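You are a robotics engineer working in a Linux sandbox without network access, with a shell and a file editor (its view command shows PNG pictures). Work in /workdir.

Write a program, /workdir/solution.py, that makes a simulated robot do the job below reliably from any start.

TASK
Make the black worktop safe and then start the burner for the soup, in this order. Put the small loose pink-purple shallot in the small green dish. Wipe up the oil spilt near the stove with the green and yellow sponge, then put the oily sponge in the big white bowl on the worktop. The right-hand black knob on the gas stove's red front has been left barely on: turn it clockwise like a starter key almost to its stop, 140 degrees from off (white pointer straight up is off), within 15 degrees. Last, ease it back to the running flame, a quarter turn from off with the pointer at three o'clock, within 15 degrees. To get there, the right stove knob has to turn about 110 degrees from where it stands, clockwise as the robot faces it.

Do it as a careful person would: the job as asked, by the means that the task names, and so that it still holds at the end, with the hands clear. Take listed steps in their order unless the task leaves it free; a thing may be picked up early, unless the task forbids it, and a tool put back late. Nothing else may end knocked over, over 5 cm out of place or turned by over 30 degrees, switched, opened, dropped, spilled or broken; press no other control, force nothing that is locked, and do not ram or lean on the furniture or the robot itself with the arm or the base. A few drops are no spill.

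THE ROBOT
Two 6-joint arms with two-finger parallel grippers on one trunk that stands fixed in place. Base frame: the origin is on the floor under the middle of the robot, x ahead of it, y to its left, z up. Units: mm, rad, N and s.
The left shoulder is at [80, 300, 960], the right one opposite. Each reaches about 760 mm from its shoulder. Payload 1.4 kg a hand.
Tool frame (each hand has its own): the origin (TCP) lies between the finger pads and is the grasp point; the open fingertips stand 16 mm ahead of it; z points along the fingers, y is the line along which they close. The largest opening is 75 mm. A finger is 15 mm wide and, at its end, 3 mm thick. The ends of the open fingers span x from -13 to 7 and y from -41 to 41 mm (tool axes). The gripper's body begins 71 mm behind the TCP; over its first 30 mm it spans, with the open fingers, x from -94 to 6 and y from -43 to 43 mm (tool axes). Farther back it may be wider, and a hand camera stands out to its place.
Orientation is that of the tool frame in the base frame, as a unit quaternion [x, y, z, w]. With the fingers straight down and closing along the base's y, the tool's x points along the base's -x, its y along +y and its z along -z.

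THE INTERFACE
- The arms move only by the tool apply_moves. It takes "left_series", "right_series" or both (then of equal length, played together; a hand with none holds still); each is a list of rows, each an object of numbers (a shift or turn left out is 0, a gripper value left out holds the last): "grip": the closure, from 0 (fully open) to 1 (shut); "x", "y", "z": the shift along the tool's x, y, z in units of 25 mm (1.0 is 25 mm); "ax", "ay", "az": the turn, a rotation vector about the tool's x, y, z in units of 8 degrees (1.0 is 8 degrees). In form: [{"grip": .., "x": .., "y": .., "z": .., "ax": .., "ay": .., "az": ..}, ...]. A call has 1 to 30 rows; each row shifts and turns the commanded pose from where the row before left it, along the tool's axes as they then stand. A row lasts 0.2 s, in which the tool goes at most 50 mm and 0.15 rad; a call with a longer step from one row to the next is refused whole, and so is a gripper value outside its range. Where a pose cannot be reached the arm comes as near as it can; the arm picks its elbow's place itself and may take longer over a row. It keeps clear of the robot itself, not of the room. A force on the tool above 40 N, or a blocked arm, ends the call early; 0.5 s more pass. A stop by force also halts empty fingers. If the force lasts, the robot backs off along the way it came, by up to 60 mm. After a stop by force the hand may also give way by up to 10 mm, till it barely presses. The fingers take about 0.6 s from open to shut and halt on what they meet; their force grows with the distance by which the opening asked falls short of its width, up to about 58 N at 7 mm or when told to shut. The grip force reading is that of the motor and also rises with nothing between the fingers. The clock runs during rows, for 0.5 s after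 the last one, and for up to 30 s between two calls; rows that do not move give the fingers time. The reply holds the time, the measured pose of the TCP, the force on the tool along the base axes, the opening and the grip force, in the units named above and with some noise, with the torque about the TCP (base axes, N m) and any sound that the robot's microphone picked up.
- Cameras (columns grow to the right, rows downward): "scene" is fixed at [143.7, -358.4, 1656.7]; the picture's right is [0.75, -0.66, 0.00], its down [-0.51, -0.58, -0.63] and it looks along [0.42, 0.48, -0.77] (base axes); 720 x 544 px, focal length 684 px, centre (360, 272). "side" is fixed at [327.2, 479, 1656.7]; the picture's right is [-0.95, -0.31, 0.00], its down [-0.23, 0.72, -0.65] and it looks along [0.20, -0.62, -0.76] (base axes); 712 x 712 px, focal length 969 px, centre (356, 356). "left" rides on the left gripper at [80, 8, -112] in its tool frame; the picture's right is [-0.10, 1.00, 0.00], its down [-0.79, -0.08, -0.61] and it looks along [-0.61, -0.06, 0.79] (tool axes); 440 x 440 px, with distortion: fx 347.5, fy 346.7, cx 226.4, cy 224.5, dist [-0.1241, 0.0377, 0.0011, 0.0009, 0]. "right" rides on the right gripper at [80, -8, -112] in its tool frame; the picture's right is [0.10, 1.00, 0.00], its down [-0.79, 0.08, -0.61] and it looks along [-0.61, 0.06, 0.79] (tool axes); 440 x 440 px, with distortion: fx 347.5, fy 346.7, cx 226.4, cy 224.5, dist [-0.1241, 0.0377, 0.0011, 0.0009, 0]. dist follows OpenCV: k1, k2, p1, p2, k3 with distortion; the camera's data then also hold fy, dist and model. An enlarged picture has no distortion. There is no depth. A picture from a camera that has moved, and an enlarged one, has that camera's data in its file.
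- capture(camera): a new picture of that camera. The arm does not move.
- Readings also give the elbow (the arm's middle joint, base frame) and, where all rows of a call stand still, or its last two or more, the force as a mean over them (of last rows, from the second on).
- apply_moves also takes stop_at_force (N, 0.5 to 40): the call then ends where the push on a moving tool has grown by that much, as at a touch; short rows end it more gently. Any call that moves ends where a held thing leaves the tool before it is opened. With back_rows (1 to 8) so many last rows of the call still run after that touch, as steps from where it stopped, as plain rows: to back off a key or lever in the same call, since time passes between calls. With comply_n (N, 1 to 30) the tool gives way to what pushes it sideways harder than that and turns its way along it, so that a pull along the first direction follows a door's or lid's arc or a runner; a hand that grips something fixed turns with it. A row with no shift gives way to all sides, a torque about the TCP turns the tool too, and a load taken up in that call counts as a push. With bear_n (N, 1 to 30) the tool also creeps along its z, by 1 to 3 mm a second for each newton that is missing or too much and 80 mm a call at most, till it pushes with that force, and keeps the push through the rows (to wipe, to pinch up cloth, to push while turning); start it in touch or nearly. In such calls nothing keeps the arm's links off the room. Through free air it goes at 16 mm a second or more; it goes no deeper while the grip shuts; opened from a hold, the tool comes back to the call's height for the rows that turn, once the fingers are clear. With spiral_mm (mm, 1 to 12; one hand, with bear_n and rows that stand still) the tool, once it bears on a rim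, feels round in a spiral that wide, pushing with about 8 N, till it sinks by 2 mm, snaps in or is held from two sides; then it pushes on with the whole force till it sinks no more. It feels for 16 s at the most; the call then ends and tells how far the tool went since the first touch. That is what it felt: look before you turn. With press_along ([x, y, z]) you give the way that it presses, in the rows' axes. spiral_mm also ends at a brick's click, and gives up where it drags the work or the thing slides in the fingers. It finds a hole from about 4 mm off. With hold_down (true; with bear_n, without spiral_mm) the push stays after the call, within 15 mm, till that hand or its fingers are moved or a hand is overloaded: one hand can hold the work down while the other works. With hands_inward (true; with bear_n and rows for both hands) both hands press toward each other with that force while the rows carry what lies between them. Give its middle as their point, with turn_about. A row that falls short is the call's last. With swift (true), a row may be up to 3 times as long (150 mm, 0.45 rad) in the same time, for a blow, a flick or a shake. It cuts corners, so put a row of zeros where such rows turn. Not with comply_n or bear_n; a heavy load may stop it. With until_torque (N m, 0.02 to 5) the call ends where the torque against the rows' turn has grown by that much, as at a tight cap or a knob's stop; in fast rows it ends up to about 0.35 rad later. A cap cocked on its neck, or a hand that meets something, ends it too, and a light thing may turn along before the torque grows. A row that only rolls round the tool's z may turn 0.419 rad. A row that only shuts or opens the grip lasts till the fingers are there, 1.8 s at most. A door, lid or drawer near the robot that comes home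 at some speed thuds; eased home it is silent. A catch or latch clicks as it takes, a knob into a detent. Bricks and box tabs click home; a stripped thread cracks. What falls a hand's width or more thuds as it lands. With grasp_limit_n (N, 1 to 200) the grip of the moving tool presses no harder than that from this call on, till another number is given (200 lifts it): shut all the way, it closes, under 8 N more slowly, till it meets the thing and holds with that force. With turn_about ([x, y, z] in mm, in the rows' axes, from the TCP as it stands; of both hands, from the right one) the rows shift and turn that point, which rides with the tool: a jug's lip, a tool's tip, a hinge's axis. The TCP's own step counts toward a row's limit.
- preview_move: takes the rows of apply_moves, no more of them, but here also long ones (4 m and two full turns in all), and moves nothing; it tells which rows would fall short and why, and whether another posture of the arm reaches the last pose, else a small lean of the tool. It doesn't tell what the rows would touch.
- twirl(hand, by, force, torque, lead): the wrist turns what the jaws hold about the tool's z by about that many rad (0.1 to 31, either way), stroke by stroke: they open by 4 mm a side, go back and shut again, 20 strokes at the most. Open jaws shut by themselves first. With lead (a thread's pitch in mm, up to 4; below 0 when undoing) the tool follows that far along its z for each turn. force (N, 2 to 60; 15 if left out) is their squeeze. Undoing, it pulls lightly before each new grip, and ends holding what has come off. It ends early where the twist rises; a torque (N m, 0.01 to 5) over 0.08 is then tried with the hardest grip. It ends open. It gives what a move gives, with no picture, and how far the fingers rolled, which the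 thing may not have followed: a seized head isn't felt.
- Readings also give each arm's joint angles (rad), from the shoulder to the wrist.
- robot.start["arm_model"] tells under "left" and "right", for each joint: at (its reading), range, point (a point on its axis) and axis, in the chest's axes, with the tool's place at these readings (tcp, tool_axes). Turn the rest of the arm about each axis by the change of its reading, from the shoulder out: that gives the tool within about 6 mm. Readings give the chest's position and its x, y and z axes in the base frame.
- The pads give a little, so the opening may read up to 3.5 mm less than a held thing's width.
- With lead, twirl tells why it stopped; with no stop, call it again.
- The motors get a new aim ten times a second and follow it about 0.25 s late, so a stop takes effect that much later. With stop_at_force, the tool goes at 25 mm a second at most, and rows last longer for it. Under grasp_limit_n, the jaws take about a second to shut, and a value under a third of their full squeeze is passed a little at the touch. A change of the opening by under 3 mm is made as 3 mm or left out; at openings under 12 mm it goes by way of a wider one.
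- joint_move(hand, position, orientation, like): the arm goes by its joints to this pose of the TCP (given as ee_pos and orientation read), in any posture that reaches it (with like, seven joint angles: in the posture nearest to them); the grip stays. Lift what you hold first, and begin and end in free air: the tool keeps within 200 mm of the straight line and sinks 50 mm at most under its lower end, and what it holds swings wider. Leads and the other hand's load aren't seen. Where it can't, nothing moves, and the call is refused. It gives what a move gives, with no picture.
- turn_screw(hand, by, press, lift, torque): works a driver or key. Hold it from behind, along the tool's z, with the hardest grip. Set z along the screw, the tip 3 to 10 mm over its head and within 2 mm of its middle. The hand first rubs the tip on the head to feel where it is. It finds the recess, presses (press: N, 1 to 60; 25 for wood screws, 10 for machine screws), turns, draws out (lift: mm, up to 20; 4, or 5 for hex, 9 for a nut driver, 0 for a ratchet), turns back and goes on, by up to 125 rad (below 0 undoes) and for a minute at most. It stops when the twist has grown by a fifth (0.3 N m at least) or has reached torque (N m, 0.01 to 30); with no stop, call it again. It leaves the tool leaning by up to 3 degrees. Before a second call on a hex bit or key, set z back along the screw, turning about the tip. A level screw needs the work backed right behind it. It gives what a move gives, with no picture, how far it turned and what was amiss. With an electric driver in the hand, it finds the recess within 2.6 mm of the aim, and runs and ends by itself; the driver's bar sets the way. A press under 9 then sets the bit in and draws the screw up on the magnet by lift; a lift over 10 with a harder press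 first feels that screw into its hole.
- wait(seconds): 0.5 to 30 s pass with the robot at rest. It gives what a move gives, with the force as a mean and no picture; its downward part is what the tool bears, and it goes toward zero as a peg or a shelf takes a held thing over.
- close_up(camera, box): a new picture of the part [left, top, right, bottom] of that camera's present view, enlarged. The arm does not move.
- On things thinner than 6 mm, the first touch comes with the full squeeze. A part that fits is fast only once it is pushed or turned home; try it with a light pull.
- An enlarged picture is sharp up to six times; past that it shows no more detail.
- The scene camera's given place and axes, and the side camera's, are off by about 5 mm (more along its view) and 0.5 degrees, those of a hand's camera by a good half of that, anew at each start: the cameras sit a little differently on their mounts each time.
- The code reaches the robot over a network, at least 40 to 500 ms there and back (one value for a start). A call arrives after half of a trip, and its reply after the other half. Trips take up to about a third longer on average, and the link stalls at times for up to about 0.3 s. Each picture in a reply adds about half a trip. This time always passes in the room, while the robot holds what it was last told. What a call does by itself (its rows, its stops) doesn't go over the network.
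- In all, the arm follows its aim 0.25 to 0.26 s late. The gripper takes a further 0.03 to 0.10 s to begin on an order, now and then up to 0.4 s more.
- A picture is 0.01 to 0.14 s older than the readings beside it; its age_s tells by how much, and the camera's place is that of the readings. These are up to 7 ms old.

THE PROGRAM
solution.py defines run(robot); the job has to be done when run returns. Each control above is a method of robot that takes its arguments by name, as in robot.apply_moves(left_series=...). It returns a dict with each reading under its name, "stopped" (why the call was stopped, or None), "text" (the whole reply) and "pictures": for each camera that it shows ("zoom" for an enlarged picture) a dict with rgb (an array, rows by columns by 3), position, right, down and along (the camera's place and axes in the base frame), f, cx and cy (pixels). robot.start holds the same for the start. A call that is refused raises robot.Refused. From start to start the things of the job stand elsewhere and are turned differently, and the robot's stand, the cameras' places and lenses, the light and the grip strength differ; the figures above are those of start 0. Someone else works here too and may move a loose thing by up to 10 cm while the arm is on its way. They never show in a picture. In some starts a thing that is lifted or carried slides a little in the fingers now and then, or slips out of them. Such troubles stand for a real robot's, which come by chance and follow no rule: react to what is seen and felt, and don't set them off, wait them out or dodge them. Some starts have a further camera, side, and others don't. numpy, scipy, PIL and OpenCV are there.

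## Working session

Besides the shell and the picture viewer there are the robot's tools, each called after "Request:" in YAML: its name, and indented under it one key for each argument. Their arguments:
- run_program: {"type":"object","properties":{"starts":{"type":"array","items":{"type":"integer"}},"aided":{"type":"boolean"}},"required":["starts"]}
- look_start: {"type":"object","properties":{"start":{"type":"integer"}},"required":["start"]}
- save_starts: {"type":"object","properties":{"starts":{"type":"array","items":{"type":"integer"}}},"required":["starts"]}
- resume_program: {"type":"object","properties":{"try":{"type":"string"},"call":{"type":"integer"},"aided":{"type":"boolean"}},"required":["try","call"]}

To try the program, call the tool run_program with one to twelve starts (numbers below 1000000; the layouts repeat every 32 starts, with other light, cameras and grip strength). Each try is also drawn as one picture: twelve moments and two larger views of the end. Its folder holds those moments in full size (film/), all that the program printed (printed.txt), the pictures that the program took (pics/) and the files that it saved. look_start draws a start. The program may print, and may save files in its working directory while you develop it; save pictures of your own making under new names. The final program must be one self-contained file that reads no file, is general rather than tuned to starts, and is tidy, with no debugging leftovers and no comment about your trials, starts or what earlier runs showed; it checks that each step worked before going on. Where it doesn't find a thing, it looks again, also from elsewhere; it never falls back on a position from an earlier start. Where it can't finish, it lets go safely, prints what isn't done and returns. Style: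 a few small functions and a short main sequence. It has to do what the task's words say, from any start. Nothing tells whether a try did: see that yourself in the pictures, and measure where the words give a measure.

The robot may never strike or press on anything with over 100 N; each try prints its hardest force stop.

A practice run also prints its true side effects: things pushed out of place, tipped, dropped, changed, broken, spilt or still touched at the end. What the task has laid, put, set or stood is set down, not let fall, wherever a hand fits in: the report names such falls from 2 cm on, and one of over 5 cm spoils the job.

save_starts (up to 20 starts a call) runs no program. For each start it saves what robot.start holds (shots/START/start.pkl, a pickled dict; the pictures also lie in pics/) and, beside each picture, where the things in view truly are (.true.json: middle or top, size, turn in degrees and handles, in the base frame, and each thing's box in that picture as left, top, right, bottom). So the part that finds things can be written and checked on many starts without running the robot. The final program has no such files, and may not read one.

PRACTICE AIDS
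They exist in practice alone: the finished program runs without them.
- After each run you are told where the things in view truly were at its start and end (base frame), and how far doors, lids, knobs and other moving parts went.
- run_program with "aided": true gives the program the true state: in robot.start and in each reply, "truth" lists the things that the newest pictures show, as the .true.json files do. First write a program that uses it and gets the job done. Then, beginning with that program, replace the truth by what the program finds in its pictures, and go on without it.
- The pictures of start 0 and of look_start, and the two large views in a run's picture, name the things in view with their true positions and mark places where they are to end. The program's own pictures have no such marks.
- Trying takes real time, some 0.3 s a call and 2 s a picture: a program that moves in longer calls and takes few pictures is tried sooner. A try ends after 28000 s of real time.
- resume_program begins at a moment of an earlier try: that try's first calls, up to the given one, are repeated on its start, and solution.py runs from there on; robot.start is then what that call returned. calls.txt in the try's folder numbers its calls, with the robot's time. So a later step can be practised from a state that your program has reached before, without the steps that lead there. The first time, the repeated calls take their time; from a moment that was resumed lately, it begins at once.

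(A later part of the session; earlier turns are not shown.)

```bash
cd /workdir; mkdir -p dev; cat > dev/summ.py <<'E'
import pickle, json, glob, os, numpy as np
for s in sorted(int(x) for x in os.listdir('shots')):
    d=pickle.load(open(f'shots/{s}/start.pkl','rb'))
    T={}
    for f in glob.glob(f'shots/{s}/pics/*.true.json'):
        for t in json.load(open(f))['things']: T[t['name']]=t
    print('==',s, list(d['pictures']), 'L',d['left_ee_pos'],'R',d['right_ee_pos'], d['chest position'])
    for c in ('scene','side'):
        if c in d['pictures']:
            p=d['pictures'][c]; print('   ',c,p['position'],p['along'],p['f'],p['rgb'].shape)
    for n in ('shallot','sauce dish','sponge','noodle bowl','right stove knob','pot holder cloth'):
        t=T.get(n)
        if t: print('   ',n,{k:v for k,v in t.items() if k not in('name','box','own_corners')})
        else: print('   ',n,'MISSING')
    print('   others',[n for n in T if n not in ('shallot','sauce dish','sponge','noodle bowl','right stove knob','pot holder cloth')])
E
python3 dev/summ.py
```

```text
== 0 ['scene', 'right', 'left', 'side'] L [393.2, 301.3, 889.7] R [397.8, -302.9, 884.4] [0.0, -0.1, 960.1]
    scene [ 143.7 -358.4 1656.7] [ 0.4171  0.4751 -0.7748] 684.0 (544, 720, 3)
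    side [ 327.2  479.  1656.7] [ 0.2018 -0.622  -0.7565] 968.6 (712, 712, 3)
    shallot {'centre': [527.0, -100.0, 833.0], 'size': [32.0, 28.0, 26.0], 'yaw': -33.0, 'tilt': 0, 'foot_top_z': [820.0, 846.0]}
    sauce dish {'centre': [645.0, -208.0, 831.0], 'size': [76.0, 76.0, 22.0], 'yaw': -10.0, 'tilt': 0, 'foot_top_z': [820.0, 842.0]}
    sponge {'centre': [535.0, -196.0, 836.0], 'corners': [[583.0, -221.0, 823.0], [576.0, -162.0, 823.0], [487.0, -171.0, 849.0], [494.0, -230.0, 823.0]], 'top_z': 852.0}
    noodle bowl {'centre': [720.0, -50.0, 862.0], 'size': [179.0, 170.0, 85.0], 'yaw': -90.0, 'tilt': 0, 'foot_top_z': [820.0, 905.0]}
    right stove knob {'centre': [603.0, 190.0, 892.0], 'handles': [[595.0, 190.0, 892.0]], 'moves': 'turns', 'axis': [1.0, 0.0, 0.0], 'pivot': [611.0, 190.0, 892.0], 'now': 30.0, 'shut_open': [0.0, 150.0]}
    pot holder cloth {'centre': [545.0, 265.0, 821.0], 'corners': [[600.0, 362.0, 821.0], [501.0, 367.0, 821.0], [492.0, 167.0, 821.0], [591.0, 163.0, 822.0]], 'top_z': 824.0, 'lies_open': 1.0}
   others ['bag of garlic', 'lotus seed jar', 'hand cream tube', 'stove rag', 'rice sack', 'fermented tofu jar', 'candied fruit tin', 'bag of bags', 'lime soda can', 'bag of rice crackers']
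== 1 ['scene', 'right', 'left', 'side'] L [397.7, 302.4, 885.2] R [398.2, -302.7, 884.4] [0.0, 0.1, 959.9]
    scene [ 300.9  492.1 1649.3] [ 0.2361 -0.556  -0.797 ] 551.2 (544, 720, 3)
    side [   92.7 -1198.2  1951.3] [ 0.2421  0.7444 -0.6223] 978.1 (712, 712, 3)
    shallot {'centre': [578.0, -143.0, 833.0], 'size': [32.0, 28.0, 26.0], 'yaw': -47.0, 'tilt': 0, 'foot_top_z': [820.0, 846.0]}
    sauce dish {'centre': [680.0, -200.0, 831.0], 'size': [76.0, 76.0, 22.0], 'yaw': -90.0, 'tilt': 0, 'foot_top_z': [820.0, 842.0]}
    sponge {'centre': [537.0, -221.0, 836.0], 'corners': [[581.0, -252.0, 849.0], [582.0, -192.0, 823.0], [493.0, -190.0, 823.0], [492.0, -250.0, 837.0]], 'top_z': 852.0}
    noodle bowl {'centre': [735.0, -22.0, 862.0], 'size': [179.0, 170.0, 85.0], 'yaw': 7.0, 'tilt': 0, 'foot_top_z': [820.0, 905.0]}
    right stove knob {'centre': [603.0, 190.0, 892.0], 'handles': [[595.0, 190.0, 892.0]], 'moves': 'turns', 'axis': [1.0, 0.0, 0.0], 'pivot': [611.0, 190.0, 892.0], 'now': 30.0, 'shut_open': [0.0, 150.0]}
    pot holder cloth {'centre': [545.0, 265.0, 821.0], 'corners': [[600.0, 362.0, 821.0], [501.0, 367.0, 821.0], [492.0, 167.0, 821.0], [591.0, 163.0, 822.0]], 'top_z': 824.0, 'lies_open': 1.0}
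   others ['bag of garlic', 'lotus seed jar', 'hand cream tube', 'stove rag', 'rice sack', 'fermented tofu jar', 'candied fruit tin', 'bag of bags', 'lime soda can', 'bag of rice crackers']
== 2 ['scene', 'right', 'left', 'side'] L [399.0, 300.9, 885.6] R [397.8, -299.4, 884.2] [-0.1, -0.1, 959.9]
    scene [ 268.3 -651.4 1992. ] [ 0.2048  0.4804 -0.8528] 747.3 (544, 720, 3)
    side [ 257.4   53.7 1819.9] [ 0.3392 -0.1    -0.9354] 712.5 (712, 712, 3)
    shallot {'centre': [609.0, -147.0, 833.0], 'size': [32.0, 28.0, 26.0], 'yaw': 100.0, 'tilt': 0, 'foot_top_z': [820.0, 846.0]}
    sauce dish {'centre': [730.0, -250.0, 831.0], 'size': [76.0, 76.0, 22.0], 'yaw': -90.0, 'tilt': 0, 'foot_top_z': [820.0, 842.0]}
    sponge {'centre': [585.0, -239.0, 836.0], 'corners': [[631.0, -266.0, 837.0], [592.0, -186.0, 823.0], [539.0, -212.0, 837.0], [578.0, -292.0, 849.0]], 'top_z': 852.0}
    noodle bowl {'centre': [770.0, -100.0, 862.0], 'size': [179.0, 170.0, 85.0], 'yaw': -90.0, 'tilt': 0, 'foot_top_z': [820.0, 905.0]}
    right stove knob {'centre': [653.0, 140.0, 892.0], 'handles': [[645.0, 140.0, 892.0]], 'moves': 'turns', 'axis': [1.0, 0.0, 0.0], 'pivot': [661.0, 140.0, 892.0], 'now': 30.0, 'shut_open': [0.0, 150.0]}
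    pot holder cloth {'centre': [595.0, 215.0, 821.0], 'corners': [[650.0, 312.0, 821.0], [551.0, 317.0, 821.0], [542.0, 117.0, 821.0], [641.0, 113.0, 822.0]], 'top_z': 824.0, 'lies_open': 1.0}
   others ['bag of garlic', 'stove rag', 'rice sack', 'tan hand towel', 'lotus seed jar', 'hand cream tube', 'bag of bags', 'left stove knob', 'candied fruit tin', 'fermented tofu jar']
== 3 ['scene', 'right', 'left', 'side'] L [398.5, 299.2, 886.0] R [397.7, -301.9, 884.6] [0.0, 0.1, 960.0]
    scene [ 442.6 -485.2 1686.6] [ 0.1142  0.5407 -0.8334] 685.4 (544, 720, 3)
    side [ 202.1  609.6 1964.9] [ 0.2472 -0.5109 -0.8233] 978.1 (712, 712, 3)
    shallot {'centre': [557.0, -167.0, 833.0], 'size': [32.0, 28.0, 26.0], 'yaw': -78.0, 'tilt': 0, 'foot_top_z': [820.0, 846.0]}
    sauce dish {'centre': [730.0, -200.0, 831.0], 'size': [76.0, 76.0, 22.0], 'yaw': -90.0, 'tilt': 0, 'foot_top_z': [820.0, 842.0]}
    sponge {'centre': [600.0, -251.0, 836.0], 'corners': [[647.0, -277.0, 823.0], [642.0, -218.0, 823.0], [553.0, -224.0, 837.0], [558.0, -284.0, 823.0]], 'top_z': 852.0}
    noodle bowl {'centre': [770.0, -50.0, 862.0], 'size': [179.0, 170.0, 85.0], 'yaw': -90.0, 'tilt': 0, 'foot_top_z': [820.0, 905.0]}
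    right stove knob {'centre': [653.0, 190.0, 892.0], 'handles': [[645.0, 190.0, 892.0]], 'moves': 'turns', 'axis': [1.0, 0.0, 0.0], 'pivot': [661.0, 190.0, 892.0], 'now': 30.0, 'shut_open': [0.0, 150.0]}
    pot holder cloth {'centre': [595.0, 265.0, 821.0], 'corners': [[650.0, 362.0, 821.0], [551.0, 367.0, 821.0], [542.0, 167.0, 821.0], [641.0, 163.0, 822.0]], 'top_z': 824.0, 'lies_open': 1.0}
   others ['bag of garlic', 'rice sack', 'lotus seed jar', 'hand cream tube', 'stove rag', 'bag of bags', 'tan hand towel', 'fermented tofu jar', 'lime soda can', 'candied fruit tin']
== 4 ['scene', 'right', 'left', 'side'] L [398.1, 301.0, 885.9] R [397.3, -302.8, 884.2] [-0.1, 0.0, 960.1]
    scene [ 398.2 -480.3 1696.6] [ 0.1536  0.5032 -0.8504] 710.9 (544, 720, 3)
    side [ 353.3  439.8 1696.8] [ 0.2035 -0.5789 -0.7896] 896.6 (712, 712, 3)
    shallot {'centre': [558.0, -117.0, 833.0], 'size': [32.0, 28.0, 26.0], 'yaw': 11.0, 'tilt': 0, 'foot_top_z': [820.0, 846.0]}
    sauce dish {'centre': [701.0, -247.0, 831.0], 'size': [76.0, 76.0, 22.0], 'yaw': 90.0, 'tilt': 0, 'foot_top_z': [820.0, 842.0]}
    sponge {'centre': [586.0, -283.0, 836.0], 'corners': [[636.0, -304.0, 823.0], [624.0, -245.0, 837.0], [536.0, -262.0, 849.0], [548.0, -321.0, 837.0]], 'top_z': 852.0}
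    noodle bowl {'centre': [770.0, -100.0, 862.0], 'size': [179.0, 170.0, 85.0], 'yaw': -90.0, 'tilt': 0, 'foot_top_z': [820.0, 905.0]}
    right stove knob {'centre': [653.0, 140.0, 892.0], 'handles': [[645.0, 140.0, 892.0]], 'moves': 'turns', 'axis': [1.0, 0.0, 0.0], 'pivot': [661.0, 140.0, 892.0], 'now': 30.0, 'shut_open': [0.0, 150.0]}
    pot holder cloth {'centre': [595.0, 215.0, 821.0], 'corners': [[650.0, 312.0, 821.0], [551.0, 317.0, 821.0], [542.0, 117.0, 821.0], [641.0, 113.0, 822.0]], 'top_z': 824.0, 'lies_open': 1.0}
   others ['bag of garlic', 'stove rag', 'rice sack', 'tan hand towel', 'lotus seed jar', 'hand cream tube', 'bag of bags', 'candied fruit tin', 'fermented tofu jar', 'bag of rice crackers']
== 5 ['scene', 'right', 'left', 'side'] L [398.3, 300.9, 885.7] R [399.0, -299.6, 884.7] [-0.0, -0.1, 960.1]
    scene [ 402.9 -883.8 1832. ] [ 0.0745  0.6778 -0.7315] 747.3 (544, 720, 3)
    side [ 315.4   63.3 1837.9] [ 0.189  -0.1113 -0.9756] 672.5 (712, 712, 3)
    shallot {'centre': [550.0, -216.0, 833.0], 'size': [32.0, 28.0, 26.0], 'yaw': -36.0, 'tilt': 0, 'foot_top_z': [820.0, 846.0]}
    sauce dish {'centre': [680.0, -250.0, 831.0], 'size': [76.0, 76.0, 22.0], 'yaw': -90.0, 'tilt': 0, 'foot_top_z': [820.0, 842.0]}
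    sponge {'centre': [536.0, -301.0, 836.0], 'corners': [[583.0, -275.0, 823.0], [494.0, -267.0, 837.0], [489.0, -327.0, 823.0], [578.0, -335.0, 823.0]], 'top_z': 852.0}
    noodle bowl {'centre': [720.0, -100.0, 862.0], 'size': [179.0, 170.0, 85.0], 'yaw': -90.0, 'tilt': 0, 'foot_top_z': [820.0, 905.0]}
    right stove knob {'centre': [603.0, 140.0, 892.0], 'handles': [[595.0, 140.0, 892.0]], 'moves': 'turns', 'axis': [1.0, 0.0, 0.0], 'pivot': [611.0, 140.0, 892.0], 'now': 30.0, 'shut_open': [0.0, 150.0]}
    pot holder cloth {'centre': [545.0, 215.0, 821.0], 'corners': [[600.0, 312.0, 821.0], [501.0, 317.0, 821.0], [492.0, 117.0, 821.0], [591.0, 113.0, 822.0]], 'top_z': 824.0, 'lies_open': 1.0}
   others ['bag of garlic', 'stove rag', 'lotus seed jar', 'hand cream tube', 'rice sack', 'tan hand towel', 'candied fruit tin', 'left stove knob', 'fermented tofu jar', 'bag of bags']
== 6 ['scene', 'right', 'left', 'side'] L [397.3, 297.8, 885.2] R [397.7, -302.8, 884.5] [-0.1, 0.1, 960.1]
    scene [ 455.  -919.4 1755. ] [ 0.0721  0.7481 -0.6596] 747.3 (544, 720, 3)
    side [ 201.3  460.5 1605.1] [ 0.3708 -0.5439 -0.7528] 695.3 (712, 712, 3)
    shallot {'centre': [601.0, -92.0, 833.0], 'size': [32.0, 28.0, 26.0], 'yaw': 150.0, 'tilt': 0, 'foot_top_z': [820.0, 846.0]}
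    sauce dish {'centre': [730.0, -200.0, 831.0], 'size': [76.0, 76.0, 22.0], 'yaw': -90.0, 'tilt': 0, 'foot_top_z': [820.0, 842.0]}
    sponge {'centre': [585.0, -235.0, 836.0], 'corners': [[631.0, -263.0, 823.0], [628.0, -203.0, 823.0], [539.0, -207.0, 849.0], [542.0, -267.0, 823.0]], 'top_z': 852.0}
    noodle bowl {'centre': [770.0, -50.0, 862.0], 'size': [179.0, 170.0, 85.0], 'yaw': -90.0, 'tilt': 0, 'foot_top_z': [820.0, 905.0]}
    right stove knob {'centre': [653.0, 190.0, 892.0], 'handles': [[645.0, 190.0, 892.0]], 'moves': 'turns', 'axis': [1.0, 0.0, 0.0], 'pivot': [661.0, 190.0, 892.0], 'now': 30.0, 'shut_open': [0.0, 150.0]}
    pot holder cloth {'centre': [595.0, 265.0, 821.0], 'corners': [[650.0, 362.0, 821.0], [551.0, 367.0, 821.0], [542.0, 167.0, 821.0], [641.0, 163.0, 822.0]], 'top_z': 824.0, 'lies_open': 1.0}
   others ['bag of garlic', 'rice sack', 'lotus seed jar', 'hand cream tube', 'stove rag', 'bag of bags', 'fermented tofu jar', 'tan hand towel', 'lime soda can', 'candied fruit tin']
== 7 ['scene', 'right', 'left', 'side'] L [399.0, 300.1, 886.5] R [397.9, -300.8, 885.1] [0.1, -0.2, 960.0]
    scene [ 441.6 -484.1 1699.1] [ 0.0624  0.5735 -0.8168] 703.2 (544, 720, 3)
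    side [ 374.9 -923.2 2303.5] [ 0.0595  0.5808 -0.8119] 978.1 (712, 712, 3)
    shallot {'centre': [584.0, -29.0, 833.0], 'size': [32.0, 28.0, 26.0], 'yaw': 106.0, 'tilt': 0, 'foot_top_z': [820.0, 846.0]}
    sauce dish {'centre': [680.0, -150.0, 831.0], 'size': [76.0, 76.0, 22.0], 'yaw': -90.0, 'tilt': 0, 'foot_top_z': [820.0, 842.0]}
    sponge {'centre': [561.0, -176.0, 836.0], 'corners': [[615.0, -177.0, 823.0], [542.0, -126.0, 837.0], [507.0, -175.0, 823.0], [580.0, -226.0, 823.0]], 'top_z': 852.0}
    noodle bowl {'centre': [720.0, 0.0, 862.0], 'size': [179.0, 170.0, 85.0], 'yaw': -90.0, 'tilt': 0, 'foot_top_z': [820.0, 905.0]}
    right stove knob {'centre': [603.0, 240.0, 892.0], 'handles': [[595.0, 240.0, 892.0]], 'moves': 'turns', 'axis': [1.0, 0.0, 0.0], 'pivot': [611.0, 240.0, 892.0], 'now': 30.0, 'shut_open': [0.0, 150.0]}
    pot holder cloth {'centre': [545.0, 315.0, 821.0], 'corners': [[600.0, 412.0, 821.0], [501.0, 417.0, 821.0], [492.0, 217.0, 821.0], [591.0, 213.0, 822.0]], 'top_z': 824.0, 'lies_open': 1.0}
   others ['bag of garlic', 'lotus seed jar', 'hand cream tube', 'fermented tofu jar', 'rice sack', 'lime soda can', 'stove rag', 'candied fruit tin', 'bag of bags', 'bag of rice crackers']
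== 8 ['scene', 'right', 'left', 'side'] L [396.9, 299.6, 885.3] R [397.7, -299.6, 884.3] [-0.0, -0.0, 959.9]
    scene [  310.5 -1170.3  2050.5] [ 0.1029  0.7179 -0.6885] 747.3 (544, 720, 3)
    side [ 418.9 -558.3 1627.1] [ 0.0884  0.6096 -0.7878] 829.3 (712, 712, 3)
    shallot {'centre': [537.0, -157.0, 833.0], 'size': [32.0, 28.0, 26.0], 'yaw': 136.0, 'tilt': 0, 'foot_top_z': [820.0, 846.0]}
    sauce dish {'centre': [680.0, -200.0, 831.0], 'size': [76.0, 76.0, 22.0], 'yaw': -90.0, 'tilt': 0, 'foot_top_z': [820.0, 842.0]}
    sponge {'centre': [531.0, -258.0, 836.0], 'corners': [[581.0, -279.0, 823.0], [531.0, -204.0, 837.0], [481.0, -237.0, 823.0], [531.0, -312.0, 823.0]], 'top_z': 852.0}
    noodle bowl {'centre': [715.0, -34.0, 862.0], 'size': [179.0, 170.0, 85.0], 'yaw': -1.0, 'tilt': 0, 'foot_top_z': [820.0, 905.0]}
    right stove knob {'centre': [603.0, 190.0, 892.0], 'handles': [[595.0, 190.0, 892.0]], 'moves': 'turns', 'axis': [1.0, 0.0, 0.0], 'pivot': [611.0, 190.0, 892.0], 'now': 30.0, 'shut_open': [0.0, 150.0]}
    pot holder cloth {'centre': [545.0, 265.0, 821.0], 'corners': [[600.0, 362.0, 821.0], [501.0, 367.0, 821.0], [492.0, 167.0, 821.0], [591.0, 163.0, 822.0]], 'top_z': 824.0, 'lies_open': 1.0}
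   others ['bag of garlic', 'lotus seed jar', 'hand cream tube', 'stove rag', 'rice sack', 'fermented tofu jar', 'candied fruit tin', 'bag of bags', 'lime soda can', 'bag of rice crackers']
== 9 ['scene', 'right', 'left', 'side'] L [397.4, 297.1, 885.1] R [397.3, -303.3, 884.4] [-0.1, 0.0, 959.9]
    scene [ 331.1 -543.5 1655. ] [ 0.1897  0.5724 -0.7977] 741.8 (544, 720, 3)
    side [  167.4 -1021.6  2210.7] [ 0.1892  0.5998 -0.7775] 978.1 (712, 712, 3)
    shallot {'centre': [588.0, -142.0, 833.0], 'size': [32.0, 28.0, 26.0], 'yaw': 124.0, 'tilt': 0, 'foot_top_z': [820.0, 846.0]}
    sauce dish {'centre': [680.0, -250.0, 831.0], 'size': [76.0, 76.0, 22.0], 'yaw': -90.0, 'tilt': 0, 'foot_top_z': [820.0, 842.0]}
    sponge {'centre': [545.0, -257.0, 836.0], 'corners': [[591.0, -229.0, 823.0], [537.0, -204.0, 837.0], [499.0, -285.0, 849.0], [553.0, -310.0, 823.0]], 'top_z': 852.0}
    noodle bowl {'centre': [716.0, -75.0, 862.0], 'size': [179.0, 170.0, 85.0], 'yaw': -90.0, 'tilt': 0, 'foot_top_z': [820.0, 905.0]}
    right stove knob {'centre': [603.0, 140.0, 892.0], 'handles': [[595.0, 140.0, 892.0]], 'moves': 'turns', 'axis': [1.0, 0.0, 0.0], 'pivot': [611.0, 140.0, 892.0], 'now': 30.0, 'shut_open': [0.0, 150.0]}
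    pot holder cloth {'centre': [545.0, 215.0, 821.0], 'corners': [[600.0, 312.0, 821.0], [501.0, 317.0, 821.0], [492.0, 117.0, 821.0], [591.0, 113.0, 822.0]], 'top_z': 824.0, 'lies_open': 1.0}
   others ['bag of garlic', 'stove rag', 'lotus seed jar', 'hand cream tube', 'rice sack', 'tan hand towel', 'candied fruit tin', 'fermented tofu jar', 'bag of bags', 'left stove knob']
== 10 ['scene', 'right', 'left', 'side'] L [396.2, 301.5, 885.4] R [396.6, -299.5, 884.1] [-0.1, 0.0, 960.1]
    scene [ 318.8  461.7 1674.5] [ 0.2391 -0.5948 -0.7675] 746.0 (544, 720, 3)
    side [ 156.5 -892.1 2265.4] [ 0.1909  0.5401 -0.8196] 978.1 (712, 712, 3)
    shallot {'centre': [578.0, -79.0, 833.0], 'size': [32.0, 28.0, 26.0], 'yaw': 12.0, 'tilt': 0, 'foot_top_z': [820.0, 846.0]}
    sauce dish {'centre': [680.0, -200.0, 831.0], 'size': [76.0, 76.0, 22.0], 'yaw': -90.0, 'tilt': 0, 'foot_top_z': [820.0, 842.0]}
    sponge {'centre': [571.0, -211.0, 836.0], 'corners': [[623.0, -198.0, 823.0], [539.0, -168.0, 837.0], [519.0, -224.0, 823.0], [603.0, -254.0, 823.0]], 'top_z': 852.0}
    noodle bowl {'centre': [720.0, -50.0, 862.0], 'size': [179.0, 170.0, 85.0], 'yaw': -90.0, 'tilt': 0, 'foot_top_z': [820.0, 905.0]}
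    right stove knob {'centre': [603.0, 190.0, 892.0], 'handles': [[595.0, 190.0, 892.0]], 'moves': 'turns', 'axis': [1.0, 0.0, 0.0], 'pivot': [611.0, 190.0, 892.0], 'now': 30.0, 'shut_open': [0.0, 150.0]}
    pot holder cloth {'centre': [545.0, 265.0, 821.0], 'corners': [[600.0, 362.0, 821.0], [501.0, 367.0, 821.0], [492.0, 167.0, 821.0], [591.0, 163.0, 822.0]], 'top_z': 824.0, 'lies_open': 1.0}
   others ['bag of garlic', 'lotus seed jar', 'stove rag', 'hand cream tube', 'rice sack', 'fermented tofu jar', 'candied fruit tin', 'bag of bags', 'lime soda can', 'bag of rice crackers']
== 11 ['scene', 'right', 'left', 'side'] L [398.1, 298.7, 884.7] R [396.7, -301.5, 884.0] [0.1, -0.0, 960.0]
    scene [  401.2 -1377.3  1800.1] [ 0.0469  0.8606 -0.5071] 747.3 (544, 720, 3)
    side [ 245.7 -525.1 1617. ] [ 0.2508  0.594  -0.7643] 755.7 (712, 712, 3)
    shallot {'centre': [554.0, -59.0, 833.0], 'size': [32.0, 28.0, 26.0], 'yaw': -117.0, 'tilt': 0, 'foot_top_z': [820.0, 846.0]}
    sauce dish {'centre': [680.0, -150.0, 831.0], 'size': [76.0, 76.0, 22.0], 'yaw': -90.0, 'tilt': 0, 'foot_top_z': [820.0, 842.0]}
    sponge {'centre': [524.0, -181.0, 836.0], 'corners': [[577.0, -174.0, 849.0], [538.0, -129.0, 823.0], [471.0, -188.0, 823.0], [510.0, -233.0, 837.0]], 'top_z': 852.0}
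    noodle bowl {'centre': [720.0, 0.0, 862.0], 'size': [179.0, 170.0, 85.0], 'yaw': -90.0, 'tilt': 0, 'foot_top_z': [820.0, 905.0]}
    right stove knob {'centre': [603.0, 240.0, 892.0], 'handles': [[595.0, 240.0, 892.0]], 'moves': 'turns', 'axis': [1.0, 0.0, 0.0], 'pivot': [611.0, 240.0, 892.0], 'now': 30.0, 'shut_open': [0.0, 150.0]}
    pot holder cloth {'centre': [545.0, 315.0, 821.0], 'corners': [[600.0, 412.0, 821.0], [501.0, 417.0, 821.0], [492.0, 217.0, 821.0], [591.0, 213.0, 822.0]], 'top_z': 824.0, 'lies_open': 1.0}
   others ['bag of garlic', 'lotus seed jar', 'hand cream tube', 'rice sack', 'fermented tofu jar', 'lime soda can', 'stove rag', 'bag of bags', 'candied fruit tin', 'bag of rice crackers']
== 12 ['scene', 'right', 'left', 'side'] L [395.9, 302.7, 887.8] R [397.0, -302.7, 884.2] [0.1, 0.0, 960.0]
    scene [ 421.9 -568.6 1621.1] [ 0.0974  0.6302 -0.7703] 666.0 (544, 720, 3)
    side [ 683.2  711.9 1427.4] [-0.1567 -0.849  -0.5047] 978.1 (712, 712, 3)
    shallot {'centre': [534.0, -98.0, 833.0], 'size': [32.0, 28.0, 26.0], 'yaw': -49.0, 'tilt': 0, 'foot_top_z': [820.0, 846.0]}
    sauce dish {'centre': [680.0, -200.0, 831.0], 'size': [76.0, 76.0, 22.0], 'yaw': -90.0, 'tilt': 0, 'foot_top_z': [820.0, 842.0]}
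    sponge {'centre': [536.0, -234.0, 836.0], 'corners': [[586.0, -214.0, 849.0], [537.0, -180.0, 837.0], [486.0, -254.0, 823.0], [535.0, -288.0, 837.0]], 'top_z': 852.0}
    noodle bowl {'centre': [757.0, -19.0, 862.0], 'size': [179.0, 170.0, 85.0], 'yaw': 84.0, 'tilt': 0, 'foot_top_z': [820.0, 905.0]}
    right stove knob {'centre': [603.0, 190.0, 892.0], 'handles': [[595.0, 190.0, 892.0]], 'moves': 'turns', 'axis': [1.0, 0.0, 0.0], 'pivot': [611.0, 190.0, 892.0], 'now': 30.0, 'shut_open': [0.0, 150.0]}
    pot holder cloth {'centre': [545.0, 265.0, 821.0], 'corners': [[600.0, 362.0, 821.0], [501.0, 367.0, 821.0], [492.0, 167.0, 821.0], [591.0, 163.0, 822.0]], 'top_z': 824.0, 'lies_open': 1.0}
   others ['bag of garlic', 'lotus seed jar', 'hand cream tube', 'stove rag', 'rice sack', 'fermented tofu jar', 'candied fruit tin', 'bag of bags', 'lime soda can', 'bag of rice crackers']
== 13 ['scene', 'right', 'left', 'side'] L [398.6, 300.1, 885.5] R [397.7, -299.6, 884.2] [0.1, 0.0, 960.0]
    scene [ 245.1  429.4 1676.5] [ 0.2592 -0.5225 -0.8123] 526.8 (544, 720, 3)
    side [ 386.1 -544.4 1676.5] [ 0.1153  0.5425 -0.8321] 790.5 (712, 712, 3)
    shallot {'centre': [562.0, -197.0, 833.0], 'size': [32.0, 28.0, 26.0], 'yaw': -79.0, 'tilt': 0, 'foot_top_z': [820.0, 846.0]}
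    sauce dish {'centre': [652.0, -270.0, 831.0], 'size': [76.0, 76.0, 22.0], 'yaw': -12.0, 'tilt': 0, 'foot_top_z': [820.0, 842.0]}
    sponge {'centre': [536.0, -307.0, 836.0], 'corners': [[569.0, -350.0, 823.0], [563.0, -261.0, 837.0], [503.0, -264.0, 823.0], [509.0, -354.0, 823.0]], 'top_z': 852.0}
    noodle bowl {'centre': [720.0, -100.0, 862.0], 'size': [179.0, 170.0, 85.0], 'yaw': -90.0, 'tilt': 0, 'foot_top_z': [820.0, 905.0]}
    right stove knob {'centre': [603.0, 140.0, 892.0], 'handles': [[595.0, 140.0, 892.0]], 'moves': 'turns', 'axis': [1.0, 0.0, 0.0], 'pivot': [611.0, 140.0, 892.0], 'now': 30.0, 'shut_open': [0.0, 150.0]}
    pot holder cloth {'centre': [545.0, 215.0, 821.0], 'corners': [[600.0, 312.0, 821.0], [501.0, 317.0, 821.0], [492.0, 117.0, 821.0], [591.0, 113.0, 822.0]], 'top_z': 824.0, 'lies_open': 1.0}
   others ['bag of garlic', 'stove rag', 'lotus seed jar', 'hand cream tube', 'rice sack', 'tan hand towel', 'candied fruit tin', 'left stove knob', 'bag of bags', 'fermented tofu jar']
== 14 ['scene', 'right', 'left', 'side'] L [397.7, 299.9, 885.1] R [398.0, -300.9, 884.6] [-0.1, -0.0, 959.9]
    scene [  112.  -1193.9  2013.1] [ 0.2303  0.7156 -0.6595] 747.3 (544, 720, 3)
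    side [ 424.4  244.8 1837. ] [ 0.06   -0.3463 -0.9362] 876.1 (712, 712, 3)
    shallot {'centre': [568.0, -147.0, 833.0], 'size': [32.0, 28.0, 26.0], 'yaw': -138.0, 'tilt': 0, 'foot_top_z': [820.0, 846.0]}
    sauce dish {'centre': [680.0, -250.0, 831.0], 'size': [76.0, 76.0, 22.0], 'yaw': -90.0, 'tilt': 0, 'foot_top_z': [820.0, 842.0]}
    sponge {'centre': [557.0, -239.0, 836.0], 'corners': [[607.0, -220.0, 837.0], [558.0, -185.0, 823.0], [507.0, -259.0, 823.0], [556.0, -293.0, 823.0]], 'top_z': 852.0}
    noodle bowl {'centre': [720.0, -100.0, 862.0], 'size': [179.0, 170.0, 85.0], 'yaw': -90.0, 'tilt': 0, 'foot_top_z': [820.0, 905.0]}
    right stove knob {'centre': [603.0, 140.0, 892.0], 'handles': [[595.0, 140.0, 892.0]], 'moves': 'turns', 'axis': [1.0, 0.0, 0.0], 'pivot': [611.0, 140.0, 892.0], 'now': 30.0, 'shut_open': [0.0, 150.0]}
    pot holder cloth {'centre': [545.0, 215.0, 821.0], 'corners': [[600.0, 312.0, 821.0], [501.0, 317.0, 821.0], [492.0, 117.0, 821.0], [591.0, 113.0, 822.0]], 'top_z': 824.0, 'lies_open': 1.0}
   others ['bag of garlic', 'stove rag', 'lotus seed jar', 'hand cream tube', 'rice sack', 'tan hand towel', 'candied fruit tin', 'fermented tofu jar', 'bag of bags', 'bag of rice crackers']
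== 15 ['scene', 'right', 'left', 'side'] L [398.3, 299.8, 887.8] R [398.3, -302.4, 884.1] [0.1, 0.2, 960.0]
    scene [ 136.4 -369.6 1655.4] [ 0.4431  0.4963 -0.7466] 677.8 (544, 720, 3)
    side [ 167.8  396.9 1655.4] [ 0.3938 -0.535  -0.7474] 947.5 (712, 712, 3)
    shallot {'centre': [526.0, -116.0, 833.0], 'size': [32.0, 28.0, 26.0], 'yaw': 176.0, 'tilt': 0, 'foot_top_z': [820.0, 846.0]}
    sauce dish {'centre': [680.0, -200.0, 831.0], 'size': [76.0, 76.0, 22.0], 'yaw': -90.0, 'tilt': 0, 'foot_top_z': [820.0, 842.0]}
    sponge {'centre': [538.0, -205.0, 836.0], 'corners': [[589.0, -223.0, 823.0], [574.0, -165.0, 837.0], [487.0, -187.0, 849.0], [502.0, -245.0, 823.0]], 'top_z': 852.0}
    noodle bowl {'centre': [746.0, -26.0, 862.0], 'size': [179.0, 170.0, 85.0], 'yaw': 173.0, 'tilt': 0, 'foot_top_z': [820.0, 905.0]}
    right stove knob {'centre': [603.0, 190.0, 892.0], 'handles': [[595.0, 190.0, 892.0]], 'moves': 'turns', 'axis': [1.0, 0.0, 0.0], 'pivot': [611.0, 190.0, 892.0], 'now': 30.0, 'shut_open': [0.0, 150.0]}
    pot holder cloth {'centre': [545.0, 265.0, 821.0], 'corners': [[600.0, 362.0, 821.0], [501.0, 367.0, 821.0], [492.0, 167.0, 821.0], [591.0, 163.0, 822.0]], 'top_z': 824.0, 'lies_open': 1.0}
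   others ['bag of garlic', 'lotus seed jar', 'hand cream tube', 'stove rag', 'rice sack', 'fermented tofu jar', 'candied fruit tin', 'bag of bags', 'lime soda can', 'bag of rice crackers']
== 16 ['scene', 'right', 'left', 'side'] L [396.6, 297.5, 884.8] R [396.8, -303.0, 884.3] [-0.2, 0.0, 960.0]
    scene [ 370.6  -12.8 1859.6] [ 0.1685  0.099  -0.9807] 702.2 (544, 720, 3)
    side [  209.8 -1237.3  1986.3] [ 0.1594  0.7585 -0.6319] 978.1 (712, 712, 3)
    shallot {'centre': [544.0, -40.0, 833.0], 'size': [32.0, 28.0, 26.0], 'yaw': 4.0, 'tilt': 0, 'foot_top_z': [820.0, 846.0]}
    sauce dish {'centre': [680.0, -150.0, 831.0], 'size': [76.0, 76.0, 22.0], 'yaw': -90.0, 'tilt': 0, 'foot_top_z': [820.0, 842.0]}
    sponge {'centre': [544.0, -210.0, 836.0], 'corners': [[596.0, -194.0, 823.0], [510.0, -168.0, 837.0], [492.0, -226.0, 823.0], [578.0, -252.0, 823.0]], 'top_z': 852.0}
    noodle bowl {'centre': [740.0, 23.0, 862.0], 'size': [179.0, 170.0, 85.0], 'yaw': -6.0, 'tilt': 0, 'foot_top_z': [820.0, 905.0]}
    right stove knob {'centre': [603.0, 240.0, 892.0], 'handles': [[595.0, 240.0, 892.0]], 'moves': 'turns', 'axis': [1.0, 0.0, 0.0], 'pivot': [611.0, 240.0, 892.0], 'now': 30.0, 'shut_open': [0.0, 150.0]}
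    pot holder cloth {'centre': [545.0, 315.0, 821.0], 'corners': [[600.0, 412.0, 821.0], [501.0, 417.0, 821.0], [492.0, 217.0, 821.0], [591.0, 213.0, 822.0]], 'top_z': 824.0, 'lies_open': 1.0}
   others ['bag of garlic', 'lotus seed jar', 'hand cream tube', 'rice sack', 'fermented tofu jar', 'lime soda can', 'stove rag', 'bag of bags', 'candied fruit tin', 'bag of rice crackers']
== 17 ['scene', 'right', 'left', 'side'] L [397.5, 300.3, 885.2] R [396.5, -300.3, 884.5] [0.0, -0.1, 960.0]
    scene [ 396.  -570.9 1615.2] [ 0.1141  0.69   -0.7147] 747.3 (544, 720, 3)
    side [  287.7 -1090.5  2145.1] [ 0.1154  0.6952 -0.7095] 978.1 (712, 712, 3)
    shallot {'centre': [598.0, -22.0, 833.0], 'size': [32.0, 28.0, 26.0], 'yaw': 0.0, 'tilt': 0, 'foot_top_z': [820.0, 846.0]}
    sauce dish {'centre': [680.0, -150.0, 831.0], 'size': [76.0, 76.0, 22.0], 'yaw': -90.0, 'tilt': 0, 'foot_top_z': [820.0, 842.0]}
    sponge {'centre': [543.0, -125.0, 836.0], 'corners': [[597.0, -121.0, 849.0], [560.0, -74.0, 823.0], [489.0, -129.0, 823.0], [526.0, -176.0, 837.0]], 'top_z': 852.0}
    noodle bowl {'centre': [720.0, 0.0, 862.0], 'size': [179.0, 170.0, 85.0], 'yaw': -90.0, 'tilt': 0, 'foot_top_z': [820.0, 905.0]}
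    right stove knob {'centre': [603.0, 240.0, 892.0], 'handles': [[595.0, 240.0, 892.0]], 'moves': 'turns', 'axis': [1.0, 0.0, 0.0], 'pivot': [611.0, 240.0, 892.0], 'now': 30.0, 'shut_open': [0.0, 150.0]}
    pot holder cloth {'centre': [545.0, 315.0, 821.0], 'corners': [[600.0, 412.0, 821.0], [501.0, 417.0, 821.0], [492.0, 217.0, 821.0], [591.0, 213.0, 822.0]], 'top_z': 824.0, 'lies_open': 1.0}
   others ['bag of garlic', 'lotus seed jar', 'hand cream tube', 'rice sack', 'fermented tofu jar', 'lime soda can', 'stove rag', 'bag of bags', 'candied fruit tin', 'bag of rice crackers']
== 18 ['scene', 'right', 'left', 'side'] L [398.9, 299.8, 885.3] R [394.6, -300.1, 884.6] [-0.1, -0.0, 959.9]
    scene [  439.4 -1004.7  1613.8] [ 0.0369  0.8296 -0.5572] 747.3 (544, 720, 3)
    side [  380.6 -1782.2  2063.4] [ 0.0448  0.8481 -0.5279] 978.1 (712, 712, 3)
    shallot {'centre': [556.0, -88.0, 833.0], 'size': [32.0, 28.0, 26.0], 'yaw': 121.0, 'tilt': 0, 'foot_top_z': [820.0, 846.0]}
    sauce dish {'centre': [680.0, -200.0, 831.0], 'size': [76.0, 76.0, 22.0], 'yaw': -90.0, 'tilt': 0, 'foot_top_z': [820.0, 842.0]}
    sponge {'centre': [562.0, -229.0, 836.0], 'corners': [[616.0, -236.0, 823.0], [548.0, -177.0, 837.0], [509.0, -222.0, 823.0], [576.0, -281.0, 823.0]], 'top_z': 852.0}
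    noodle bowl {'centre': [720.0, -50.0, 862.0], 'size': [179.0, 170.0, 85.0], 'yaw': -90.0, 'tilt': 0, 'foot_top_z': [820.0, 905.0]}
    right stove knob {'centre': [603.0, 190.0, 892.0], 'handles': [[595.0, 190.0, 892.0]], 'moves': 'turns', 'axis': [1.0, 0.0, 0.0], 'pivot': [611.0, 190.0, 892.0], 'now': 30.0, 'shut_open': [0.0, 150.0]}
    pot holder cloth {'centre': [545.0, 265.0, 821.0], 'corners': [[600.0, 362.0, 821.0], [501.0, 367.0, 821.0], [492.0, 167.0, 821.0], [591.0, 163.0, 822.0]], 'top_z': 824.0, 'lies_open': 1.0}
   others ['bag of garlic', 'lotus seed jar', 'stove rag', 'hand cream tube', 'rice sack', 'fermented tofu jar', 'candied fruit tin', 'bag of bags', 'lime soda can', 'bag of rice crackers']
== 19 ['scene', 'right', 'left', 'side'] L [397.4, 303.0, 885.0] R [397.4, -299.9, 883.6] [0.1, 0.2, 960.1]
    scene [ 466.7  -43.3 1865.3] [ 0.0117 -0.0066 -0.9999] 676.3 (544, 720, 3)
    side [ -525.4 -1253.   2314.6] [ 0.4896  0.5946 -0.6377] 978.1 (712, 712, 3)
    shallot {'centre': [522.0, -131.0, 833.0], 'size': [32.0, 28.0, 26.0], 'yaw': -173.0, 'tilt': 0, 'foot_top_z': [820.0, 846.0]}
    sauce dish {'centre': [680.0, -250.0, 831.0], 'size': [76.0, 76.0, 22.0], 'yaw': -90.0, 'tilt': 0, 'foot_top_z': [820.0, 842.0]}
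    sponge {'centre': [552.0, -233.0, 836.0], 'corners': [[596.0, -264.0, 823.0], [563.0, -180.0, 823.0], [508.0, -202.0, 823.0], [541.0, -286.0, 837.0]], 'top_z': 852.0}
    noodle bowl {'centre': [759.0, -75.0, 862.0], 'size': [179.0, 170.0, 85.0], 'yaw': 4.0, 'tilt': 0, 'foot_top_z': [820.0, 905.0]}
    right stove knob {'centre': [603.0, 140.0, 892.0], 'handles': [[595.0, 140.0, 892.0]], 'moves': 'turns', 'axis': [1.0, 0.0, 0.0], 'pivot': [611.0, 140.0, 892.0], 'now': 30.0, 'shut_open': [0.0, 150.0]}
    pot holder cloth {'centre': [545.0, 215.0, 821.0], 'corners': [[600.0, 312.0, 821.0], [501.0, 317.0, 821.0], [492.0, 117.0, 821.0], [591.0, 113.0, 822.0]], 'top_z': 824.0, 'lies_open': 1.0}
   others ['bag of garlic', 'stove rag', 'lotus seed jar', 'hand cream tube', 'rice sack', 'tan hand towel', 'candied fruit tin', 'bag of bags', 'fermented tofu jar', 'bag of rice crackers']
```

```bash
cd /workdir; cat > dev/mont.py <<'E'
import sys, cv2, numpy as np
def mont(files, out, cols=2, w=None, labels=None):
    ims=[cv2.imread(f) if isinstance(f,str) else f for f in files]
    if w: ims=[cv2.resize(i,(w,int(i.shape[0]*w/i.shape[1])),interpolation=cv2.INTER_AREA if w<i.shape[1] else cv2.INTER_CUBIC) for i in ims]
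    H=max(i.shape[0] for i in ims); W=max(i.shape[1] for i in ims)
    rows=(len(ims)+cols-1)//cols
    o=np.zeros((rows*H,cols*W,3),np.uint8)
    for k,i in enumerate(ims):
        i=i.copy()
        lab=labels[k] if labels else (files[k][-30:] if isinstance(files[k],str) else str(k))
        cv2.putText(i,str(lab),(3,14),0,0.45,(0,255,255),1)
        o[k//cols*H:k//cols*H+i.shape[0],k%cols*W:k%cols*W+i.shape[1]]=i
    cv2.imwrite(out,o)
if __name__=='__main__':
    mont(sys.argv[4:],sys.argv[1],int(sys.argv[2]),int(sys.argv[3]) or None)
E
python3 dev/mont.py dev/m1.png 3 600 shots/{1,2,3,4,5,6,7,8,9}/pics/000_scene.png; python3 dev/mont.py dev/m2.png 3 600 shots/{10,11,12,13,14,15,16,17,18}/pics/000_scene.png
```

```text
(no output)
```

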